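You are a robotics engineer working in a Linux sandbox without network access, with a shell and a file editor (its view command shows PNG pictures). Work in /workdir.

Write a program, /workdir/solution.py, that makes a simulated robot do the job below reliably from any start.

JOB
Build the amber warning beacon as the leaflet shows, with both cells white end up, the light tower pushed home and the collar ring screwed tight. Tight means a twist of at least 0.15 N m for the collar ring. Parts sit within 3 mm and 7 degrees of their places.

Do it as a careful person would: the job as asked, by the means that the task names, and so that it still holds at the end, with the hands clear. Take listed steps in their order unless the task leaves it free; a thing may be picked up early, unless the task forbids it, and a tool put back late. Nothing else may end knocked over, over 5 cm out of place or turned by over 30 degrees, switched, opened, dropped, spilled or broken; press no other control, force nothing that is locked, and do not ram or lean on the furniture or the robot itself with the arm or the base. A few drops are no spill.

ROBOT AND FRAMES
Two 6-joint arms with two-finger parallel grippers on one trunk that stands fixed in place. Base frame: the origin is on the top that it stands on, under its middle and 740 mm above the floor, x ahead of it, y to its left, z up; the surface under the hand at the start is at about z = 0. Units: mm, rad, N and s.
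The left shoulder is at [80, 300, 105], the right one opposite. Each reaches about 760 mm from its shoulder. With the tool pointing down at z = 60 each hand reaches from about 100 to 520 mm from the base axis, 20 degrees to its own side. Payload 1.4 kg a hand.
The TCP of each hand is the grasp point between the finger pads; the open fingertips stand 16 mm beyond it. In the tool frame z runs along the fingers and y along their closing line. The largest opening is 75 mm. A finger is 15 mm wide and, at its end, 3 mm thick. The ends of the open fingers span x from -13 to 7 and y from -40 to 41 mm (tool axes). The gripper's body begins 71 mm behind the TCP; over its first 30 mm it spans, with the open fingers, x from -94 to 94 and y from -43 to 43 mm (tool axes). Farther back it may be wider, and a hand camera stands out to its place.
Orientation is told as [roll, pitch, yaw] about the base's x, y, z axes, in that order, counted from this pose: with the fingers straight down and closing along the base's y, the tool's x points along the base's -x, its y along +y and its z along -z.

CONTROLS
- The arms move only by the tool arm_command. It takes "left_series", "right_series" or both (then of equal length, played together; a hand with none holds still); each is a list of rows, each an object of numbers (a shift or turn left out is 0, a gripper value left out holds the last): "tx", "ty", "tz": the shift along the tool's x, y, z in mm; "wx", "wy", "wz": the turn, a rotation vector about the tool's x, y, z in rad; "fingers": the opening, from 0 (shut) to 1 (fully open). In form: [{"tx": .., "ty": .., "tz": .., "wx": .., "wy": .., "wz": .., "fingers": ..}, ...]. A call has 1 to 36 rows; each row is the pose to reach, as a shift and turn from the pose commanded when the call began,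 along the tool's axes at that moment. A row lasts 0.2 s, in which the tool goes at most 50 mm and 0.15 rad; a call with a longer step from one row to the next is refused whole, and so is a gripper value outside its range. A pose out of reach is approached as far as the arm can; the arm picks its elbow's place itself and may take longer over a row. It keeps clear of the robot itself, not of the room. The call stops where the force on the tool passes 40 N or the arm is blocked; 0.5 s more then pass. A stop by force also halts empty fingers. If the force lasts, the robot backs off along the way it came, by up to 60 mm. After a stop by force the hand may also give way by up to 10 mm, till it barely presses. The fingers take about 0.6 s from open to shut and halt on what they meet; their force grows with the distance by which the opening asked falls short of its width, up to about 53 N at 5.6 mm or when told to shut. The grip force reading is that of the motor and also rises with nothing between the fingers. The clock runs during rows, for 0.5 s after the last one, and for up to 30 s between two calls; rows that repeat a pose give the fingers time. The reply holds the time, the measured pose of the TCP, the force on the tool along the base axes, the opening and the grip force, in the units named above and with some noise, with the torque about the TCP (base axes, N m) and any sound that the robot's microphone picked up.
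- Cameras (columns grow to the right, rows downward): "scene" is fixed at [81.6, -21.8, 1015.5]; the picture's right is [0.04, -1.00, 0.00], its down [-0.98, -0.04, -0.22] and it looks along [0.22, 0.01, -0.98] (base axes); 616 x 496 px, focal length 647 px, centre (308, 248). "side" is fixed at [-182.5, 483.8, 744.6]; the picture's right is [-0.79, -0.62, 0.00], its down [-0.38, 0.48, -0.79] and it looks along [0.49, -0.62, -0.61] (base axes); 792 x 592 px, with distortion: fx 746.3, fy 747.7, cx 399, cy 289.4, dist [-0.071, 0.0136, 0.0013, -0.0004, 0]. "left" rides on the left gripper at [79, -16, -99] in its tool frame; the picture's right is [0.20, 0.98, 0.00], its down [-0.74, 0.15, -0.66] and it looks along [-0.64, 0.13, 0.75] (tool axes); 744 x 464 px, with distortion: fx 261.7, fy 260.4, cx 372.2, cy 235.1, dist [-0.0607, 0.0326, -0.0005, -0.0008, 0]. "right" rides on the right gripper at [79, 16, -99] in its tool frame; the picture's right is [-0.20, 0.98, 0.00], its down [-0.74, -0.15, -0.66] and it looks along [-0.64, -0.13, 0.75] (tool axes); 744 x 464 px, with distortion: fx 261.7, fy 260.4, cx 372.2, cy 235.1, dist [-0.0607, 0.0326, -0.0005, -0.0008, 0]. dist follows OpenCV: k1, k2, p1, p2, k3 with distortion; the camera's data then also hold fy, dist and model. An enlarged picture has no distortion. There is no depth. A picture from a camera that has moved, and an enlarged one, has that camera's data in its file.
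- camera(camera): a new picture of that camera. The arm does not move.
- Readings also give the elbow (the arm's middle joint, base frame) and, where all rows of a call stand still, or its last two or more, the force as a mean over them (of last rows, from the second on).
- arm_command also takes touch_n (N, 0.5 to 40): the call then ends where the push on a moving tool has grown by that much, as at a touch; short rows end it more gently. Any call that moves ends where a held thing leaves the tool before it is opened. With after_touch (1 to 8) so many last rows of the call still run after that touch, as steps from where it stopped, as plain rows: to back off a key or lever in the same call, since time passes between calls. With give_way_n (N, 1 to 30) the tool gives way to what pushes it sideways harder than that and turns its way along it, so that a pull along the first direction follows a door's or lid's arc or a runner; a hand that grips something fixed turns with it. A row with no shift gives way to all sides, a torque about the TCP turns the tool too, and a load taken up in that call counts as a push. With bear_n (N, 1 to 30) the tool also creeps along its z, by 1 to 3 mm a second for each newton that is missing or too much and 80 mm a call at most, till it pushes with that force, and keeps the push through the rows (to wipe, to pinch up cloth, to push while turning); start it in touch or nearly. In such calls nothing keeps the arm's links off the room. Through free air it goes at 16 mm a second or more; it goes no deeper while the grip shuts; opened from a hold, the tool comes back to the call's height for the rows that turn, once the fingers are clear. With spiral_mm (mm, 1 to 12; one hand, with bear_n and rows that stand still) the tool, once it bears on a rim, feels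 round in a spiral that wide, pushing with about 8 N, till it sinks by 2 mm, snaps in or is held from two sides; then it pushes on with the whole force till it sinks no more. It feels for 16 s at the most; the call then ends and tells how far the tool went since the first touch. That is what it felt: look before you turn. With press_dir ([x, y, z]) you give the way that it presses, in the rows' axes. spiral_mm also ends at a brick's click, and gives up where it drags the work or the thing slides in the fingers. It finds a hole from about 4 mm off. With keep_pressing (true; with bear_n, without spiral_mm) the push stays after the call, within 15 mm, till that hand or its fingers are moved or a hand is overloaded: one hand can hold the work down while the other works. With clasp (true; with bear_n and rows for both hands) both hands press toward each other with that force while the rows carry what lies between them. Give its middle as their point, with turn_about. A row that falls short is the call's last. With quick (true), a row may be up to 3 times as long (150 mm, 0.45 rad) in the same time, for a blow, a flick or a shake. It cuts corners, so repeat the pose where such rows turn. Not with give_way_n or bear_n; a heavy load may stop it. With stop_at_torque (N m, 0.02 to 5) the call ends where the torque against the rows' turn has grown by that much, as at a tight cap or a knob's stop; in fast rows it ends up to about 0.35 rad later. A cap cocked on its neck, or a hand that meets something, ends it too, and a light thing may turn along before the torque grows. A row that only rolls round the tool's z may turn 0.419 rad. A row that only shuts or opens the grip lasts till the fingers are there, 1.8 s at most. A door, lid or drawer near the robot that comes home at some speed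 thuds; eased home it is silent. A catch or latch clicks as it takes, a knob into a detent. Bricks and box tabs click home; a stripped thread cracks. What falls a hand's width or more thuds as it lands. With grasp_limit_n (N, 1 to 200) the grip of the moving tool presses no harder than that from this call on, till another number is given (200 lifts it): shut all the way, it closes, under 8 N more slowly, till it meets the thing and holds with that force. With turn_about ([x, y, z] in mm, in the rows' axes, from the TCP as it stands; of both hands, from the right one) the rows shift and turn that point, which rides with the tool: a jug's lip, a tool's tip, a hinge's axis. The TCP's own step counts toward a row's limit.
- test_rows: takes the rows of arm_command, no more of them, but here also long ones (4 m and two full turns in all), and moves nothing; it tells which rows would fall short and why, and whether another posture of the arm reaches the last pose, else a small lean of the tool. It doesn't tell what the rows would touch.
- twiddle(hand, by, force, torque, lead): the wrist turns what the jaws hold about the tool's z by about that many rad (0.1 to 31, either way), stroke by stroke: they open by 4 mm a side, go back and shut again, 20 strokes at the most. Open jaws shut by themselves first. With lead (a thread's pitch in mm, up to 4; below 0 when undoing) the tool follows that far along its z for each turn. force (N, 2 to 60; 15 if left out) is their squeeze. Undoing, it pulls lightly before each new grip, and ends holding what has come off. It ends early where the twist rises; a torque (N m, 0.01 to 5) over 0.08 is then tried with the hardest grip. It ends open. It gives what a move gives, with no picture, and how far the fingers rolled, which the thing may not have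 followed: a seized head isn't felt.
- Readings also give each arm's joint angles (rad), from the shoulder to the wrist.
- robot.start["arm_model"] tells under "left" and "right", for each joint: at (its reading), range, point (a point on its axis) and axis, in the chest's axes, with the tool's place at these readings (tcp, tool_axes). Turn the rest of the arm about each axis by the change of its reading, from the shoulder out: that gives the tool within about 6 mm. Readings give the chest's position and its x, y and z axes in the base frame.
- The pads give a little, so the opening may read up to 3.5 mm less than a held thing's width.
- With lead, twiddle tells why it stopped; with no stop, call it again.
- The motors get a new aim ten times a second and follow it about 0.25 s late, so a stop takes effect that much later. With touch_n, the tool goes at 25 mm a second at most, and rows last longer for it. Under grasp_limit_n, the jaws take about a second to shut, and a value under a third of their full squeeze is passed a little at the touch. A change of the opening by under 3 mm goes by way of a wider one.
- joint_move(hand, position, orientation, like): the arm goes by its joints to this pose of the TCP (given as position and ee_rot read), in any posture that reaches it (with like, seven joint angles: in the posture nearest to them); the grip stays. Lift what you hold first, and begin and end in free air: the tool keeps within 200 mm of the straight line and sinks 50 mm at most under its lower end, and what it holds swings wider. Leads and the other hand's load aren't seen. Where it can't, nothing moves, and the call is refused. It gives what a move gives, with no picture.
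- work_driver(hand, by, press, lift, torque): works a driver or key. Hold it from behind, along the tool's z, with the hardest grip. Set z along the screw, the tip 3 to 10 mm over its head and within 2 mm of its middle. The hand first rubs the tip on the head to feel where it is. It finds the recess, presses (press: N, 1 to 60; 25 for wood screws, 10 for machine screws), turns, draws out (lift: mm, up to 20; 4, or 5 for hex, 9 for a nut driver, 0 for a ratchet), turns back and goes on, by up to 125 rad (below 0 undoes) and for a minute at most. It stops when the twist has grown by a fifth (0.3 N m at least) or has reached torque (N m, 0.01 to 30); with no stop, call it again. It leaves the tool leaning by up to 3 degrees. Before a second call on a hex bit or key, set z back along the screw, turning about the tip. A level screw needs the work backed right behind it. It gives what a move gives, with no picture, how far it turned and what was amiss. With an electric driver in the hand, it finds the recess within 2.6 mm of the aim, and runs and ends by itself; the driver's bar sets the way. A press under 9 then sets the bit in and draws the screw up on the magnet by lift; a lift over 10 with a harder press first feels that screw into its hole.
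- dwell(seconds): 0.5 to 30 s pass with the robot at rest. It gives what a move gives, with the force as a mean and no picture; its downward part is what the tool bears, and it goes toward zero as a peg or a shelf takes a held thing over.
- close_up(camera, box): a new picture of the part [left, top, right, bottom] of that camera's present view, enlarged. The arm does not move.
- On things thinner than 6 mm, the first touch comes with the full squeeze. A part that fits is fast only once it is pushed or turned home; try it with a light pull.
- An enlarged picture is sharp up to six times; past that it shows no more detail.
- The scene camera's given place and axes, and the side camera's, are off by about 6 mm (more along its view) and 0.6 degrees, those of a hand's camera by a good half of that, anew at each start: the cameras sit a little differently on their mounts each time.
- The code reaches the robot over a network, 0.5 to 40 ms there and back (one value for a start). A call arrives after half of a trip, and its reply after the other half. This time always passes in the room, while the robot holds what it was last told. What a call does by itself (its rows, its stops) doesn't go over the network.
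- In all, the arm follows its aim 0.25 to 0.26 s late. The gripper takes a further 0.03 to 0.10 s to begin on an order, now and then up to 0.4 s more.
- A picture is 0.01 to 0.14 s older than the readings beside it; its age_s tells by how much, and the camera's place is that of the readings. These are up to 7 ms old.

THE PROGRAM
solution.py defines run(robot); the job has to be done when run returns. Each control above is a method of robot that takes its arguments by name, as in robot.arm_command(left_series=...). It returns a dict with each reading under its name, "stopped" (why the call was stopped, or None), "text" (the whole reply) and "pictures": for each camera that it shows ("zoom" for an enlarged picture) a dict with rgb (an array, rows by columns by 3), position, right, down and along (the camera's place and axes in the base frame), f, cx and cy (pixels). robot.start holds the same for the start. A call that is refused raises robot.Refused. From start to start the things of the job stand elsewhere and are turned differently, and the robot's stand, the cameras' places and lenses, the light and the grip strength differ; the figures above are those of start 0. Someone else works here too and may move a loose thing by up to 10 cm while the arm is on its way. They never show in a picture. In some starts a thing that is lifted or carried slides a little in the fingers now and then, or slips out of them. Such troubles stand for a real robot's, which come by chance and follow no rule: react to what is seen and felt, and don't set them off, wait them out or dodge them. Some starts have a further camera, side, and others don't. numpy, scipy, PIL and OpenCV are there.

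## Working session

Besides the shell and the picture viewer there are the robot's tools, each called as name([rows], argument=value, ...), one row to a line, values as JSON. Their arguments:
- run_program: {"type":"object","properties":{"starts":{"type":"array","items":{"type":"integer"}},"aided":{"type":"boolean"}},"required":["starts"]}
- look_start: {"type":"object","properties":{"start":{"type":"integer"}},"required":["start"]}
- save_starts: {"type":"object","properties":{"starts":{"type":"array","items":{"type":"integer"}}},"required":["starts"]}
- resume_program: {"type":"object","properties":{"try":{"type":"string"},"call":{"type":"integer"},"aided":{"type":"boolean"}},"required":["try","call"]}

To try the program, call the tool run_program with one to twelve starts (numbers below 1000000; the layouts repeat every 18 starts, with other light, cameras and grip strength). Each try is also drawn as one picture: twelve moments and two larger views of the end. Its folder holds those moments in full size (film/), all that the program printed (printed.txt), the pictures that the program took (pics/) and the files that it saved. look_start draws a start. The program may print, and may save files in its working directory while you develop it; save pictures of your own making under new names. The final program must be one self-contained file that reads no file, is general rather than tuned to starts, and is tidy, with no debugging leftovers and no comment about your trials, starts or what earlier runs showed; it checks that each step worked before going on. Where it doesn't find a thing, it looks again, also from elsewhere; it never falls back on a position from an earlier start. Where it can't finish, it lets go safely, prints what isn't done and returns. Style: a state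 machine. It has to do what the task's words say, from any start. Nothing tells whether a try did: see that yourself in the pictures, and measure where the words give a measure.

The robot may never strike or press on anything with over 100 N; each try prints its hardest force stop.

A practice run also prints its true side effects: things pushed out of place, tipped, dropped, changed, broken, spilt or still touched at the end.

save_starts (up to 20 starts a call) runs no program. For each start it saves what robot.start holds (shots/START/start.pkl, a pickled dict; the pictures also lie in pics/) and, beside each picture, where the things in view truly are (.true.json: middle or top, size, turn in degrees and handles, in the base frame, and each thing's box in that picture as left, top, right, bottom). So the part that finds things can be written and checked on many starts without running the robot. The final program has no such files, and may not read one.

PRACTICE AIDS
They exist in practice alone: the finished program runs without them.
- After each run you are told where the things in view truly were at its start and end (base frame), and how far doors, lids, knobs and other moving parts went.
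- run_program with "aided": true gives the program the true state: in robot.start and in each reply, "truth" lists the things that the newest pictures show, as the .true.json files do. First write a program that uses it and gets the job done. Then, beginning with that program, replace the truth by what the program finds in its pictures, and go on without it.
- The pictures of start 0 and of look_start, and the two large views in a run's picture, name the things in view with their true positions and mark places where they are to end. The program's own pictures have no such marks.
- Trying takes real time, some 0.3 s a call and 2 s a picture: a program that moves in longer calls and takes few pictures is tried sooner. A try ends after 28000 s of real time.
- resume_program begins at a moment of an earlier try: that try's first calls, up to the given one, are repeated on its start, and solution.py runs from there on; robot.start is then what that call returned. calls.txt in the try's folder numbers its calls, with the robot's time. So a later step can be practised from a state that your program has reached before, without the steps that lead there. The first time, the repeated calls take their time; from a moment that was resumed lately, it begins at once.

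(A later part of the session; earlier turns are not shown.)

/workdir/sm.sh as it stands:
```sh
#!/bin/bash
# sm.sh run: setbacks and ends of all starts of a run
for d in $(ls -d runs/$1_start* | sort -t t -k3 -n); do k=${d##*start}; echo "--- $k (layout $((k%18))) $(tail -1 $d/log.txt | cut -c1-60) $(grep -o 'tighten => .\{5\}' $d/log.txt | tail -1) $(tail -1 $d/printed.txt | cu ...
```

run_program(starts=[218,219,220,221,222,223,224,226,227,232,234,235])

```text
start 218: the program ran to its end; ended at 782 s after 546 calls; force stops 0; side effects: none; picture: runs/068_start218/film.png
truly, at the start (base frame, mm): beacon base middle [307.0, -328.0, 37.0], turned -73.0 degrees; blue cell middle [472.0, -148.0, 14.0], turned 168.0 degrees; blue cell middle [145.0, -485.0, 14.0], turned -76.0 degrees; round flasher board middle [353.0, -83.0, 6.0], turned -21.0 degrees; seal ring middle [296.0, -224.0, 27.0], turned 85.0 degrees; amber lens middle [265.0, -416.0, 31.0], turned 176.0 degrees; light tower middle [384.0, -449.0, 7.0], turned 46.0 degrees; collar ring middle [192.0, -312.0, 10.0], turned -55.0 degrees; parts holder middle [334.0, -228.0, 15.0], turned -95.0 degrees; red lens middle [388.0, 160.0, 22.0], turned -94.0 degrees; light bar base middle [273.0, 205.0, 16.0], turned -90.0 degrees; leaflet middle [539.0, -443.0, 133.0], turned -94.0 degrees; leaflet middle [617.0, 205.0, 133.0], turned -90.0 degrees; flasher board middle [416.0, 64.0, 21.0], turned -90.0 degrees; flasher board middle [372.0, 64.0, 21.0], turned -90.0 degrees; parts holder middle [393.0, 40.0, 10.0], turned -90.0 degrees
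truly, at the end (base frame, mm): beacon base middle [305.0, -330.0, 37.0], turned 179.0 degrees; blue cell middle [295.0, -329.0, 52.0], turned -28.0 degrees; round flasher board middle [305.0, -329.0, 72.0], turned 178.0 degrees; seal ring middle [305.0, -330.0, 48.0], turned 67.0 degrees; amber lens middle [305.0, -330.0, 81.0], turned 179.0 degrees; light tower middle [305.0, -329.0, 86.0], turned -2.0 degrees; collar ring middle [305.0, -330.0, 46.0], turned -156.0 degrees; speaker middle [273.0, 40.0, 9.0], turned 90.0 degrees; parts holder middle [334.0, -228.0, 15.0], turned -95.0 degrees; flasher board middle [372.0, 16.0, 21.0], turned -90.0 degrees; light bar base middle [273.0, 205.0, 16.0], turned -90.0 degrees; flasher board middle [372.0, 64.0, 21.0], turned -90.0 degrees; flasher board middle [416.0, 16.0, 21.0], turned -90.0 degrees; parts holder middle [393.0, 40.0, 10.0], turned -90.0 degrees; flasher board middle [416.0, 64.0, 21.0], turned -90.0 degrees; red lens middle [388.0, 160.0, 22.0], turned -94.0 degrees
unseat: the seal has not come off its boss
The beacon is built.

start 219: the program ran to its end; ended at 759 s after 565 calls; force stops 0; side effects: none; picture: runs/068_start219/film.png
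truly, at the start (base frame, mm): beacon base middle [328.0, -146.0, 37.0], turned 92.0 degrees; blue cell middle [370.0, 102.0, 14.0], turned -176.0 degrees; blue cell middle [244.0, -148.0, 14.0], turned 56.0 degrees; round flasher board middle [199.0, -70.0, 6.0], turned -158.0 degrees; seal ring middle [159.0, 39.0, 27.0], turned 87.0 degrees; amber lens middle [269.0, -263.0, 31.0], turned -176.0 degrees; light tower middle [283.0, -77.0, 7.0], turned 19.0 degrees; collar ring middle [380.0, -62.0, 10.0], turned -4.0 degrees; flasher board middle [416.0, 314.0, 21.0], turned -90.0 degrees; flasher board middle [372.0, 314.0, 21.0], turned -90.0 degrees; flasher board middle [416.0, 266.0, 21.0], turned -90.0 degrees; flasher board middle [372.0, 266.0, 21.0], turned -90.0 degrees; parts holder middle [393.0, 290.0, 10.0], turned -90.0 degrees; red lens middle [388.0, 410.0, 22.0], turned -94.0 degrees; speaker middle [273.0, 290.0, 9.0], turned 90.0 degrees; light bar base middle [273.0, 455.0, 16.0], turned -90.0 degrees
truly, at the end (base frame, mm): beacon base middle [326.0, -185.0, 37.0], turned 139.0 degrees; blue cell middle [332.0, -191.0, 52.0], turned 110.0 degrees; blue cell middle [319.0, -179.0, 52.0], turned 49.0 degrees; round flasher board middle [326.0, -185.0, 72.0], turned 139.0 degrees; seal ring middle [325.0, -185.0, 48.0], turned 4.0 degrees; amber lens middle [325.0, -185.0, 81.0], turned 159.0 degrees; light tower middle [326.0, -185.0, 86.0], turned 139.0 degrees; collar ring middle [326.0, -185.0, 46.0], turned -68.0 degrees; light bar base middle [273.0, 455.0, 16.0], turned -90.0 degrees; speaker middle [273.0, 290.0, 9.0], turned 90.0 degrees; parts holder middle [197.0, 37.0, 15.0], turned -93.0 degrees; flasher board middle [372.0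, 314.0, 21.0], turned -90.0 degrees; red lens middle [388.0, 410.0, 22.0], turned -94.0 degrees; flasher board middle [372.0, 266.0, 21.0], turned -90.0 degrees; parts holder middle [393.0, 290.0, 10.0], turned -90.0 degrees; flasher board middle [416.0, 314.0, 21.0], turned -90.0 degrees
The beacon is built.

start 220: the program ran to its end; ended at 644 s after 477 calls; force stops 0; side effects: none; picture: runs/068_start220/film.png
truly, at the start (base frame, mm): beacon base middle [288.0, -390.0, 37.0], turned 137.0 degrees; blue cell middle [388.0, -288.0, 14.0], turned -95.0 degrees; blue cell middle [441.0, -200.0, 14.0], turned -22.0 degrees; round flasher board middle [126.0, -475.0, 6.0], turned -49.0 degrees; seal ring middle [176.0, -189.0, 27.0], turned 79.0 degrees; amber lens middle [438.0, -446.0, 31.0], turned -165.0 degrees; light tower middle [205.0, -394.0, 7.0], turned -16.0 degrees; collar ring middle [382.0, -347.0, 10.0], turned 13.0 degrees; red lens middle [388.0, 160.0, 22.0], turned -94.0 degrees; light bar base middle [273.0, 205.0, 16.0], turned -90.0 degrees; leaflet middle [627.0, -333.0, 133.0], turned -87.0 degrees; leaflet middle [617.0, 205.0, 133.0], turned -90.0 degrees; parts holder middle [213.0, -196.0, 15.0], turned -101.0 degrees; flasher board middle [416.0, 64.0, 21.0], turned -90.0 degrees; flasher board middle [372.0, 64.0, 21.0], turned -90.0 degrees; parts holder middle [393.0, 40.0, 10.0], turned -90.0 degrees
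truly, at the end (base frame, mm): beacon base middle [280.0, -388.0, 37.0], turned 71.0 degrees; round flasher board middle [280.0, -388.0, 72.0], turned 71.0 degrees; seal ring middle [280.0, -388.0, 48.0], turned -36.0 degrees; amber lens middle [281.0, -388.0, 81.0], turned 135.0 degrees; light tower middle [280.0, -389.0, 86.0], turned 71.0 degrees; collar ring middle [280.0, -388.0, 46.0], turned -76.0 degrees; parts holder middle [213.0, -196.0, 15.0], turned -101.0 degrees; speaker middle [273.0, 40.0, 9.0], turned 90.0 degrees; flasher board middle [372.0, 16.0, 21.0], turned -90.0 degrees; light bar base middle [273.0, 205.0, 16.0], turned -90.0 degrees; flasher board middle [372.0, 64.0, 21.0], turned -90.0 degrees; flasher board middle [416.0, 16.0, 21.0], turned -90.0 degrees; parts holder middle [393.0, 40.0, 10.0], turned -90.0 degrees; flasher board middle [416.0, 64.0, 21.0], turned -90.0 degrees; red lens middle [388.0, 160.0, 22.0], turned -94.0 degrees; leaflet middle [617.0, 205.0, 133.0], turned -90.0 degrees
The beacon is built.

start 221: the program ran to its end; ended at 842 s after 582 calls; force stops 0; side effects: none; picture: runs/068_start221/film.png
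truly, at the start (base frame, mm): beacon base middle [360.0, -301.0, 37.0], turned -58.0 degrees; blue cell middle [356.0, 126.0, 14.0], turned -164.0 degrees; blue cell middle [248.0, -204.0, 14.0], turned -22.0 degrees; round flasher board middle [191.0, -325.0, 6.0], turned 57.0 degrees; seal ring middle [272.0, -75.0, 27.0], turned 74.0 degrees; amber lens middle [259.0, 49.0, 31.0], turned 130.0 degrees; light tower middle [302.0, -203.0, 7.0], turned -177.0 degrees; collar ring middle [167.0, -23.0, 10.0], turned -59.0 degrees; flasher board middle [416.0, 264.0, 21.0], turned -90.0 degrees; flasher board middle [372.0, 264.0, 21.0], turned -90.0 degrees; red lens middle [388.0, 360.0, 22.0], turned -94.0 degrees; parts holder middle [393.0, 240.0, 10.0], turned -90.0 degrees; flasher board middle [416.0, 216.0, 21.0], turned -90.0 degrees; flasher board middle [372.0, 216.0, 21.0], turned -90.0 degrees; speaker middle [273.0, 240.0, 9.0], turned 90.0 degrees; light bar base middle [273.0, 405.0, 16.0], turned -90.0 degrees
truly, at the end (base frame, mm): beacon base middle [372.0, -222.0, 37.0], turned 133.0 degrees; blue cell middle [378.0, -229.0, 52.0], turned 129.0 degrees; blue cell middle [366.0, -216.0, 52.0], turned -19.0 degrees; round flasher board middle [372.0, -222.0, 72.0], turned -46.0 degrees; seal ring middle [373.0, -222.0, 48.0], turned 20.0 degrees; amber lens middle [372.0, -222.0, 81.0], turned 36.0 degrees; light tower middle [372.0, -222.0, 86.0], turned 134.0 degrees; collar ring middle [372.0, -222.0, 46.0], turned -161.0 degrees; light bar base middle [273.0, 405.0, 16.0], turned -90.0 degrees; parts holder middle [308.0, -86.0, 15.0], turned -106.0 degrees; speaker middle [273.0, 240.0, 9.0], turned 90.0 degrees; red lens middle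 [388.0, 360.0, 22.0], turned -94.0 degrees; flasher board middle [372.0, 264.0, 21.0], turned -90.0 degrees; flasher board middle [372.0, 216.0, 21.0], turned -90.0 degrees; flasher board middle [416.0, 264.0, 21.0], turned -90.0 degrees; parts holder middle [393.0, 240.0, 10.0], turned -90.0 degrees
site: the right arm did not get there: stopped in row 14 (right hand): the held thing left the tool; the commanded pose is now the measured one
The beacon is built.

start 222: the program ran to its end; ended at 728 s after 533 calls; force stops 0; side effects: none; picture: runs/068_start222/film.png
truly, at the start (base frame, mm): beacon base middle [459.0, -239.0, 37.0], turned 70.0 degrees; blue cell middle [398.0, -25.0, 14.0], turned -90.0 degrees; blue cell middle [162.0, -396.0, 14.0], turned 36.0 degrees; round flasher board middle [353.0, -192.0, 6.0], turned -152.0 degrees; seal ring middle [198.0, -135.0, 27.0], turned 57.0 degrees; amber lens middle [466.0, -353.0, 31.0], turned -1.0 degrees; light tower middle [361.0, -98.0, 7.0], turned 37.0 degrees; collar ring middle [266.0, -402.0, 10.0], turned -126.0 degrees; red lens middle [388.0, 260.0, 22.0], turned -94.0 degrees; light bar base middle [273.0, 305.0, 16.0], turned -90.0 degrees; flasher board middle [416.0, 164.0, 21.0], turned -90.0 degrees; flasher board middle [372.0, 164.0, 21.0], turned -90.0 degrees; parts holder middle [393.0, 140.0, 10.0], turned -90.0 degrees; flasher board middle [416.0, 116.0, 21.0], turned -90.0 degrees; flasher board middle [372.0, 116.0, 21.0], turned -90.0 degrees; leaflet middle [617.0, 305.0, 133.0], turned -90.0 degrees
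truly, at the end (base frame, mm): beacon base middle [309.0, -265.0, 37.0], turned 10.0 degrees; blue cell middle [299.0, -267.0, 52.0], turned -100.0 degrees; blue cell middle [317.0, -264.0, 52.0], turned 104.0 degrees; seal ring middle [309.0, -265.0, 48.0], turned 17.0 degrees; amber lens middle [308.0, -265.0, 81.0], turned -2.0 degrees; light tower middle [311.0, -265.0, 86.0], turned 10.0 degrees; collar ring middle [309.0, -265.0, 46.0], turned -129.0 degrees; parts holder middle [230.0, -156.0, 15.0], turned -123.0 degrees; light bar base middle [273.0, 305.0, 16.0], turned -90.0 degrees; red lens middle [388.0, 260.0, 22.0], turned -94.0 degrees; speaker middle [273.0, 140.0, 9.0], turned 90.0 degrees; flasher board middle [372.0, 116.0, 21.0], turned -90.0 degrees; flasher board middle [372.0, 164.0, 21.0], turned -90.0 degrees; flasher board middle [416.0, 116.0, 21.0], turned -90.0 degrees; parts holder middle [393.0, 140.0, 10.0], turned -90.0 degrees; flasher board middle [416.0, 164.0, 21.0], turned -90.0 degrees
The beacon is built.

start 223: the program ran to its end; ended at 657 s after 446 calls; force stops 0; side effects: none; picture: runs/068_start223/film.png
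truly, at the start (base frame, mm): beacon base middle [420.0, -118.0, 37.0], turned -35.0 degrees; blue cell middle [96.0, 18.0, 14.0], turned -34.0 degrees; blue cell middle [225.0, -133.0, 14.0], turned 63.0 degrees; round flasher board middle [321.0, -121.0, 6.0], turned -158.0 degrees; seal ring middle [170.0, -31.0, 27.0], turned 101.0 degrees; amber lens middle [203.0, -269.0, 31.0], turned -96.0 degrees; light tower middle [269.0, -338.0, 7.0], turned -91.0 degrees; collar ring middle [291.0, -274.0, 10.0], turned -41.0 degrees; flasher board middle [416.0, 264.0, 21.0], turned -90.0 degrees; flasher board middle [372.0, 264.0, 21.0], turned -90.0 degrees; red lens middle [388.0, 360.0, 22.0], turned -94.0 degrees; parts holder middle [393.0, 240.0, 10.0], turned -90.0 degrees; flasher board middle [416.0, 216.0, 21.0], turned -90.0 degrees; flasher board middle [372.0, 216.0, 21.0], turned -90.0 degrees; speaker middle [273.0, 240.0, 9.0], turned 90.0 degrees; light bar base middle [273.0, 405.0, 16.0], turned -90.0 degrees
truly, at the end (base frame, mm): beacon base middle [316.0, -197.0, 37.0], turned -28.0 degrees; blue cell middle [309.0, -193.0, 52.0], turned -104.0 degrees; blue cell middle [325.0, -201.0, 52.0], turned 20.0 degrees; round flasher board middle [317.0, -197.0, 72.0], turned 153.0 degrees; seal ring middle [317.0, -197.0, 48.0], turned 40.0 degrees; amber lens middle [316.0, -197.0, 81.0], turned -79.0 degrees; light tower middle [317.0, -197.0, 86.0], turned 153.0 degrees; collar ring middle [316.0, -197.0, 46.0], turned -3.0 degrees; light bar base middle [273.0, 405.0, 16.0], turned -90.0 degrees; parts holder middle [208.0, -24.0, 15.0], turned -79.0 degrees; speaker middle [273.0, 240.0, 9.0], turned 90.0 degrees; red lens middle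 [388.0, 360.0, 22.0], turned -94.0 degrees; flasher board middle [372.0, 264.0, 21.0], turned -90.0 degrees; flasher board middle [372.0, 216.0, 21.0], turned -90.0 degrees; flasher board middle [416.0, 264.0, 21.0], turned -90.0 degrees; parts holder middle [393.0, 240.0, 10.0], turned -90.0 degrees
The beacon is built.

start 224: the program ran to its end; ended at 786 s after 555 calls; force stops 0; side effects: none; picture: runs/068_start224/film.png
truly, at the start (base frame, mm): beacon base middle [322.0, -202.0, 37.0], turned -96.0 degrees; blue cell middle [422.0, -50.0, 14.0], turned 58.0 degrees; blue cell middle [158.0, -158.0, 14.0], turned -119.0 degrees; round flasher board middle [138.0, -212.0, 6.0], turned 114.0 degrees; seal ring middle [285.0, -30.0, 27.0], turned 86.0 degrees; amber lens middle [330.0, -328.0, 31.0], turned -13.0 degrees; light tower middle [238.0, -151.0, 7.0], turned -151.0 degrees; collar ring middle [147.0, -47.0, 10.0], turned 50.0 degrees; flasher board middle [416.0, 264.0, 21.0], turned -90.0 degrees; flasher board middle [372.0, 264.0, 21.0], turned -90.0 degrees; red lens middle [388.0, 360.0, 22.0], turned -94.0 degrees; parts holder middle [393.0, 240.0, 10.0], turned -90.0 degrees; flasher board middle [416.0, 216.0, 21.0], turned -90.0 degrees; flasher board middle [372.0, 216.0, 21.0], turned -90.0 degrees; speaker middle [273.0, 240.0, 9.0], turned 90.0 degrees; light bar base middle [273.0, 405.0, 16.0], turned -90.0 degrees
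truly, at the end (base frame, mm): beacon base middle [319.0, -185.0, 37.0], turned 143.0 degrees; blue cell middle [326.0, -190.0, 52.0], turned 18.0 degrees; round flasher board middle [319.0, -185.0, 72.0], turned -36.0 degrees; seal ring middle [319.0, -185.0, 48.0], turned 29.0 degrees; amber lens middle [319.0, -184.0, 81.0], turned -5.0 degrees; light tower middle [319.0, -185.0, 86.0], turned 144.0 degrees; collar ring middle [319.0, -185.0, 46.0], turned -27.0 degrees; light bar base middle [273.0, 405.0, 16.0], turned -90.0 degrees; parts holder middle [323.0, -32.0, 15.0], turned -94.0 degrees; speaker middle [273.0, 240.0, 9.0], turned 90.0 degrees; red lens middle [388.0, 360.0, 22.0], turned -94.0 degrees; flasher board middle [372.0, 264.0, 21.0], turned -90.0 degrees; flasher board middle [372.0, 216.0, 21.0], turned -90.0 degrees; flasher board middle [416.0, 264.0, 21.0], turned -90.0 degrees; parts holder middle [393.0, 240.0, 10.0], turned -90.0 degrees; flasher board middle [416.0, 216.0, 21.0], turned -90.0 degrees
fetch: the cell is not where it was expected
measure: the cell is not where it was expected
fetch: the right arm did not get there: it fell short
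The beacon is built.

start 226: the program ran to its end; ended at 812 s after 582 calls; force stops 0; side effects: none; picture: runs/068_start226/film.png
truly, at the start (base frame, mm): beacon base middle [203.0, -420.0, 37.0], turned 20.0 degrees; blue cell middle [363.0, -70.0, 14.0], turned -124.0 degrees; blue cell middle [228.0, -169.0, 14.0], turned -173.0 degrees; round flasher board middle [380.0, -324.0, 6.0], turned 123.0 degrees; seal ring middle [304.0, -168.0, 27.0], turned 61.0 degrees; amber lens middle [302.0, -306.0, 31.0], turned 14.0 degrees; light tower middle [339.0, -447.0, 7.0], turned -161.0 degrees; collar ring middle [410.0, -428.0, 10.0], turned -65.0 degrees; red lens middle [388.0, 260.0, 22.0], turned -94.0 degrees; light bar base middle [273.0, 305.0, 16.0], turned -90.0 degrees; flasher board middle [416.0, 164.0, 21.0], turned -90.0 degrees; flasher board middle [372.0, 164.0, 21.0], turned -90.0 degrees; parts holder middle [338.0, -187.0, 15.0], turned -119.0 degrees; parts holder middle [393.0, 140.0, 10.0], turned -90.0 degrees; flasher board middle [416.0, 116.0, 21.0], turned -90.0 degrees; flasher board middle [372.0, 116.0, 21.0], turned -90.0 degrees
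truly, at the end (base frame, mm): beacon base middle [233.0, -407.0, 37.0], turned -55.0 degrees; blue cell middle [227.0, -400.0, 52.0], turned -147.0 degrees; blue cell middle [238.0, -415.0, 52.0], turned 116.0 degrees; round flasher board middle [233.0, -407.0, 72.0], turned 125.0 degrees; seal ring middle [233.0, -407.0, 48.0], turned -47.0 degrees; amber lens middle [233.0, -407.0, 81.0], turned -69.0 degrees; light tower middle [233.0, -407.0, 86.0], turned -55.0 degrees; collar ring middle [233.0, -407.0, 46.0], turned -143.0 degrees; light bar base middle [273.0, 305.0, 16.0], turned -90.0 degrees; parts holder middle [338.0, -187.0, 15.0], turned -119.0 degrees; red lens middle [388.0, 260.0, 22.0], turned -94.0 degrees; speaker middle [273.0, 140.0, 9.0], turned 90.0 degrees; flasher board middle [372.0, 116.0, 21.0], turned -90.0 degrees; flasher board middle [372.0, 164.0, 21.0], turned -90.0 degrees; flasher board middle [416.0, 116.0, 21.0], turned -90.0 degrees; flasher board middle [416.0, 164.0, 21.0], turned -90.0 degrees
make_room: no way to take the tower to its place
The beacon is built.

start 227: the program ran to its end; ended at 799 s after 560 calls; force stops 0; side effects: none; picture: runs/068_start227/film.png
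truly, at the start (base frame, mm): beacon base middle [189.0, 53.0, 37.0], turned -11.0 degrees; blue cell middle [436.0, 44.0, 8.0], turned -112.0 degrees; blue cell middle [233.0, -125.0, 14.0], turned -174.0 degrees; round flasher board middle [169.0, -106.0, 6.0], turned -167.0 degrees; seal ring middle [299.0, 57.0, 27.0], turned 69.0 degrees; amber lens middle [446.0, -80.0, 31.0], turned 43.0 degrees; light tower middle [349.0, -134.0, 7.0], turned -100.0 degrees; collar ring middle [340.0, -247.0, 10.0], turned -135.0 degrees; flasher board middle [416.0, 314.0, 21.0], turned -90.0 degrees; flasher board middle [372.0, 314.0, 21.0], turned -90.0 degrees; flasher board middle [416.0, 266.0, 21.0], turned -90.0 degrees; flasher board middle [372.0, 266.0, 21.0], turned -90.0 degrees; parts holder middle [393.0, 290.0, 10.0], turned -90.0 degrees; red lens middle [388.0, 410.0, 22.0], turned -94.0 degrees; speaker middle [273.0, 290.0, 9.0], turned 90.0 degrees; light bar base middle [273.0, 455.0, 16.0], turned -90.0 degrees
truly, at the end (base frame, mm): beacon base middle [256.0, -65.0, 37.0], turned -163.0 degrees; blue cell middle [248.0, -67.0, 52.0], turned -86.0 degrees; blue cell middle [265.0, -62.0, 52.0], turned 129.0 degrees; round flasher board middle [256.0, -65.0, 72.0], turned 17.0 degrees; seal ring middle [256.0, -65.0, 48.0], turned 87.0 degrees; amber lens middle [256.0, -65.0, 81.0], turned -3.0 degrees; light tower middle [256.0, -65.0, 86.0], turned 17.0 degrees; collar ring middle [256.0, -65.0, 46.0], turned -170.0 degrees; light bar base middle [273.0, 455.0, 16.0], turned -90.0 degrees; speaker middle [273.0, 290.0, 9.0], turned 90.0 degrees; flasher board middle [372.0, 314.0, 21.0], turned -90.0 degrees; red lens middle [388.0,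 410.0, 22.0], turned -94.0 degrees; flasher board middle [372.0, 266.0, 21.0], turned -90.0 degrees; parts holder middle [393.0, 290.0, 10.0], turned -90.0 degrees; flasher board middle [416.0, 314.0, 21.0], turned -90.0 degrees; flasher board middle [416.0, 266.0, 21.0], turned -90.0 degrees
The beacon is built.

start 232: the program ran to its end; ended at 1112 s after 655 calls; force stops 0; side effects: none; picture: runs/068_start232/film.png
truly, at the start (base frame, mm): beacon base middle [252.0, -111.0, 37.0], turned -102.0 degrees; blue cell middle [335.0, 82.0, 8.0], turned -8.0 degrees; blue cell middle [340.0, -141.0, 14.0], turned -78.0 degrees; round flasher board middle [250.0, -210.0, 6.0], turned 80.0 degrees; seal ring middle [223.0, 40.0, 27.0], turned 78.0 degrees; amber lens middle [446.0, -78.0, 31.0], turned 156.0 degrees; light tower middle [220.0, -295.0, 7.0], turned -95.0 degrees; collar ring middle [440.0, -202.0, 10.0], turned -113.0 degrees; flasher board middle [416.0, 264.0, 21.0], turned -90.0 degrees; flasher board middle [372.0, 264.0, 21.0], turned -90.0 degrees; red lens middle [388.0, 360.0, 22.0], turned -94.0 degrees; parts holder middle [393.0, 240.0, 10.0], turned -90.0 degrees; flasher board middle [416.0, 216.0, 21.0], turned -90.0 degrees; flasher board middle [372.0, 216.0, 21.0], turned -90.0 degrees; speaker middle [273.0, 240.0, 9.0], turned 90.0 degrees; light bar base middle [273.0, 405.0, 16.0], turned -90.0 degrees
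truly, at the end (base frame, mm): beacon base middle [260.0, -256.0, 37.0], turned -164.0 degrees; round flasher board middle [260.0, -257.0, 72.0], turned 15.0 degrees; amber lens middle [260.0, -256.0, 81.0], turned 104.0 degrees; light tower middle [260.0, -257.0, 86.0], turned 15.0 degrees; collar ring middle [260.0, -256.0, 46.0], turned 145.0 degrees; light bar base middle [273.0, 405.0, 16.0], turned -90.0 degrees; parts holder middle [260.0, 32.0, 15.0], turned -102.0 degrees; speaker middle [273.0, 240.0, 9.0], turned 90.0 degrees; red lens middle [388.0, 360.0, 22.0], turned -94.0 degrees; flasher board middle [372.0, 264.0, 21.0], turned -90.0 degrees; flasher board middle [372.0, 216.0, 21.0], turned -90.0 degrees; flasher board middle [416.0, 264.0, 21.0], turned -90.0 degrees; parts holder middle [393.0, 240.0, 10.0], turned -90.0 degrees; flasher board middle [416.0, 216.0, 21.0], turned -90.0 degrees; leaflet middle [616.0, -132.0, 133.0], turned -89.0 degrees; leaflet middle [617.0, 405.0, 133.0], turned -90.0 degrees
fit: the right arm did not get there: stopped in row 28 (right hand): the held thing left the tool; the commanded pose is now the measured one
fetch: the tower is not where it was expected
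make_room: no way to take the tower to its place
fetch: the tower is not where it was expected
make_room: no way to take the tower to its place
site: the base is not where it was expected
fetch: the tower is not where it was expected
measure: the tower is not where it was expected
The beacon is built.

start 234: the program ran to its end; ended at 728 s after 546 calls; force stops 0; side effects: none; picture: runs/068_start234/film.png
truly, at the start (base frame, mm): beacon base middle [424.0, -110.0, 37.0], turned 5.0 degrees; blue cell middle [445.0, -30.0, 14.0], turned -137.0 degrees; blue cell middle [162.0, -1.0, 14.0], turned 59.0 degrees; round flasher board middle [424.0, 112.0, 6.0], turned -21.0 degrees; seal ring middle [268.0, 46.0, 27.0], turned 92.0 degrees; amber lens middle [313.0, -100.0, 31.0], turned 10.0 degrees; light tower middle [394.0, -206.0, 7.0], turned 144.0 degrees; collar ring middle [260.0, -204.0, 10.0], turned -178.0 degrees; flasher board middle [416.0, 314.0, 21.0], turned -90.0 degrees; flasher board middle [372.0, 314.0, 21.0], turned -90.0 degrees; flasher board middle [416.0, 266.0, 21.0], turned -90.0 degrees; flasher board middle [372.0, 266.0, 21.0], turned -90.0 degrees; parts holder middle [393.0, 290.0, 10.0], turned -90.0 degrees; red lens middle [388.0, 410.0, 22.0], turned -94.0 degrees; speaker middle [273.0, 290.0, 9.0], turned 90.0 degrees; light bar base middle [273.0, 455.0, 16.0], turned -90.0 degrees
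truly, at the end (base frame, mm): beacon base middle [424.0, -116.0, 37.0], turned -30.0 degrees; blue cell middle [416.0, -111.0, 52.0], turned 178.0 degrees; round flasher board middle [424.0, -116.0, 72.0], turned -29.0 degrees; seal ring middle [424.0, -116.0, 48.0], turned -14.0 degrees; amber lens middle [424.0, -116.0, 81.0], turned -78.0 degrees; light tower middle [424.0, -116.0, 86.0], turned 151.0 degrees; collar ring middle [424.0, -116.0, 46.0], turned 129.0 degrees; light bar base middle [273.0, 455.0, 16.0], turned -90.0 degrees; speaker middle [273.0, 290.0, 9.0], turned 90.0 degrees; red lens middle [388.0, 410.0, 22.0], turned -94.0 degrees; flasher board middle [372.0, 314.0, 21.0], turned -90.0 degrees; parts holder middle [306.0, 47.0, 15.0], turned -88.0 degrees; flasher board middle [372.0, 266.0, 21.0], turned -90.0 degrees; parts holder middle [393.0, 290.0, 10.0], turned -90.0 degrees; flasher board middle [416.0, 314.0, 21.0], turned -90.0 degrees; flasher board middle [416.0, 266.0, 21.0], turned -90.0 degrees
measure: the lens is not where it was expected
unseat: the fingers are not round the seal
settle: a pose is out of the right arm's reach
level: a pose is out of the right arm's reach
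The beacon is built.

start 235: the program ran to its end; ended at 890 s after 627 calls; force stops 0; side effects: none; picture: runs/068_start235/film.png
truly, at the start (base frame, mm): beacon base middle [350.0, -79.0, 37.0], turned -96.0 degrees; blue cell middle [337.0, 73.0, 14.0], turned 13.0 degrees; blue cell middle [76.0, -56.0, 14.0], turned 52.0 degrees; round flasher board middle [205.0, -156.0, 6.0], turned 84.0 degrees; seal ring middle [187.0, -19.0, 27.0], turned 90.0 degrees; amber lens middle [351.0, -281.0, 31.0], turned 155.0 degrees; light tower middle [138.0, -224.0, 7.0], turned 155.0 degrees; collar ring middle [196.0, -319.0, 10.0], turned -163.0 degrees; flasher board middle [316.0, 264.0, 21.0], turned -90.0 degrees; flasher board middle [316.0, 216.0, 21.0], turned -90.0 degrees; red lens middle [288.0, 360.0, 22.0], turned -94.0 degrees; parts holder middle [293.0, 240.0, 10.0], turned -90.0 degrees; leaflet middle [517.0, 405.0, 133.0], turned -90.0 degrees; flasher board middle [272.0, 264.0, 21.0], turned -90.0 degrees; flasher board middle [272.0, 216.0, 21.0], turned -90.0 degrees; leaflet middle [525.0, -171.0, 133.0], turned -91.0 degrees
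truly, at the end (base frame, mm): beacon base middle [286.0, -152.0, 37.0], turned 124.0 degrees; blue cell middle [280.0, -145.0, 52.0], turned -120.0 degrees; blue cell middle [290.0, -160.0, 52.0], turned -5.0 degrees; round flasher board middle [285.0, -152.0, 72.0], turned 124.0 degrees; seal ring middle [285.0, -152.0, 48.0], turned 51.0 degrees; amber lens middle [285.0, -152.0, 81.0], turned 50.0 degrees; light tower middle [284.0, -151.0, 86.0], turned 124.0 degrees; collar ring middle [286.0, -152.0, 46.0], turned -140.0 degrees; light bar base middle [173.0, 405.0, 16.0], turned -90.0 degrees; red lens middle [288.0, 360.0, 22.0], turned -94.0 degrees; flasher board middle [272.0, 264.0, 21.0], turned -90.0 degrees; speaker middle [173.0, 240.0, 9.0], turned 90.0 degrees; flasher board middle [316.0, 264.0, 21.0], turned -90.0 degrees; parts holder middle [293.0, 240.0, 10.0], turned -90.0 degrees; flasher board middle [272.0, 216.0, 21.0], turned -90.0 degrees; flasher board middle [316.0, 216.0, 21.0], turned -90.0 degrees
fetch: the right arm did not get there: it fell short
fetch: the left arm did not get there: it fell short
unseat: the seal has not come off its boss
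The beacon is built.
```

```bash
cd /workdir && ./sm.sh 068 160 10
```

```text
--- 218 (layout 2) [546 782s] END cpu 285 tighten => 0.359 The beacon is built.
[252 383s]  unseat the seal has not come off its boss | unseat:2059 < unseat:2448
--- 219 (layout 3) [565 759s] END cpu 238 tighten => 0.330 The beacon is built.
--- 220 (layout 4) [477 644s] END cpu 220 tighten => 0.305 The beacon is built.
--- 221 (layout 5) [582 842s] END cpu 315 tighten => 0.375 The beacon is built.
[55 138s]  site the right arm did not get there: stopped in row 14 (right hand): the held thing left the tool; the commanded pose is now the measured one | swee
--- 222 (layout 6) [533 728s] END cpu 317 tighten => 0.379 The beacon is built.
--- 223 (layout 7) [446 657s] END cpu 233 tighten => 0.404 The beacon is built.
--- 224 (layout 8) [555 786s] END cpu 279 tighten => 0.350 The beacon is built.
[89 159s]  fetch the cell is not where it was expected | must_see:1978 < surround:2018 < pick:2032
[95 175s]  measure the cell is not where it was expected | inspect:2000 < measure:2415
[176 274s]  fetch the right arm did not get there: it fell short | sweep:807 < travel:1181 < surround:2016 < pick:2032
--- 226 (layout 10) [582 812s] END cpu 274 tighten => 0.394 The beacon is built.
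[187 271s]  make_room no way to take the tower to its place | make_room:2472
--- 227 (layout 11) [560 799s] END cpu 315 tighten => 0.344 The beacon is built.
--- 232 (layout 16) [655 1112s] END cpu 583 tighten => 0.383 The beacon is built.
[206 331s]  fit the right arm did not get there: stopped in row 28 (right hand): the held thing left the tool; the commanded pose is now the measured one | swee
[215 360s]  fetch the tower is not where it was expected | must_see:1978 < surround:2018 < pick:2032
[218 365s]  make_room no way to take the tower to its place | make_room:2472
[241 428s]  fetch the tower is not where it was expected | must_see:1978 < surround:2018 < pick:2032
[247 452s]  make_room no way to take the tower to its place | make_room:2472
[263 499s]  site the base is not where it was expected | must_see:1978 < pick:2043 < carry_out:2484
[295 578s]  fetch the tower is not where it was expected | must_see:1978 < surround:2018 < pick:2032
[302 598s]  measure the tower is not where it was expected | inspect:2000 < measure:2415
--- 234 (layout 0) [546 728s] END cpu 243 tighten => 0.394 The beacon is built.
[37 75s]  measure the lens is not where it was expected | inspect:2000 < measure:2415
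[261 361s]  unseat the fingers are not round the seal | surround:2028 < unseat:2048 < unseat:2448
[319 427s]  settle a pose is out of the right arm's reach | travel:1174 < straddle:2222 < centre_seal:2233
[323 434s]  level a pose is out of the right arm's reach | travel:1174 < press_on:2195 < level:2546
--- 235 (layout 1) [627 890s] END cpu 262 tighten => 0.373 The beacon is built.
[95 188s]  fetch the right arm did not get there: it fell short | sweep:807 < travel:1181 < surround:2016 < pick:2032
[174 293s]  fetch the left arm did not get there: it fell short | sweep:807 < travel:1181 < surround:2016 < pick:2032
[255 402s]  unseat the seal has not come off its boss | unseat:2059 < unseat:2448
```

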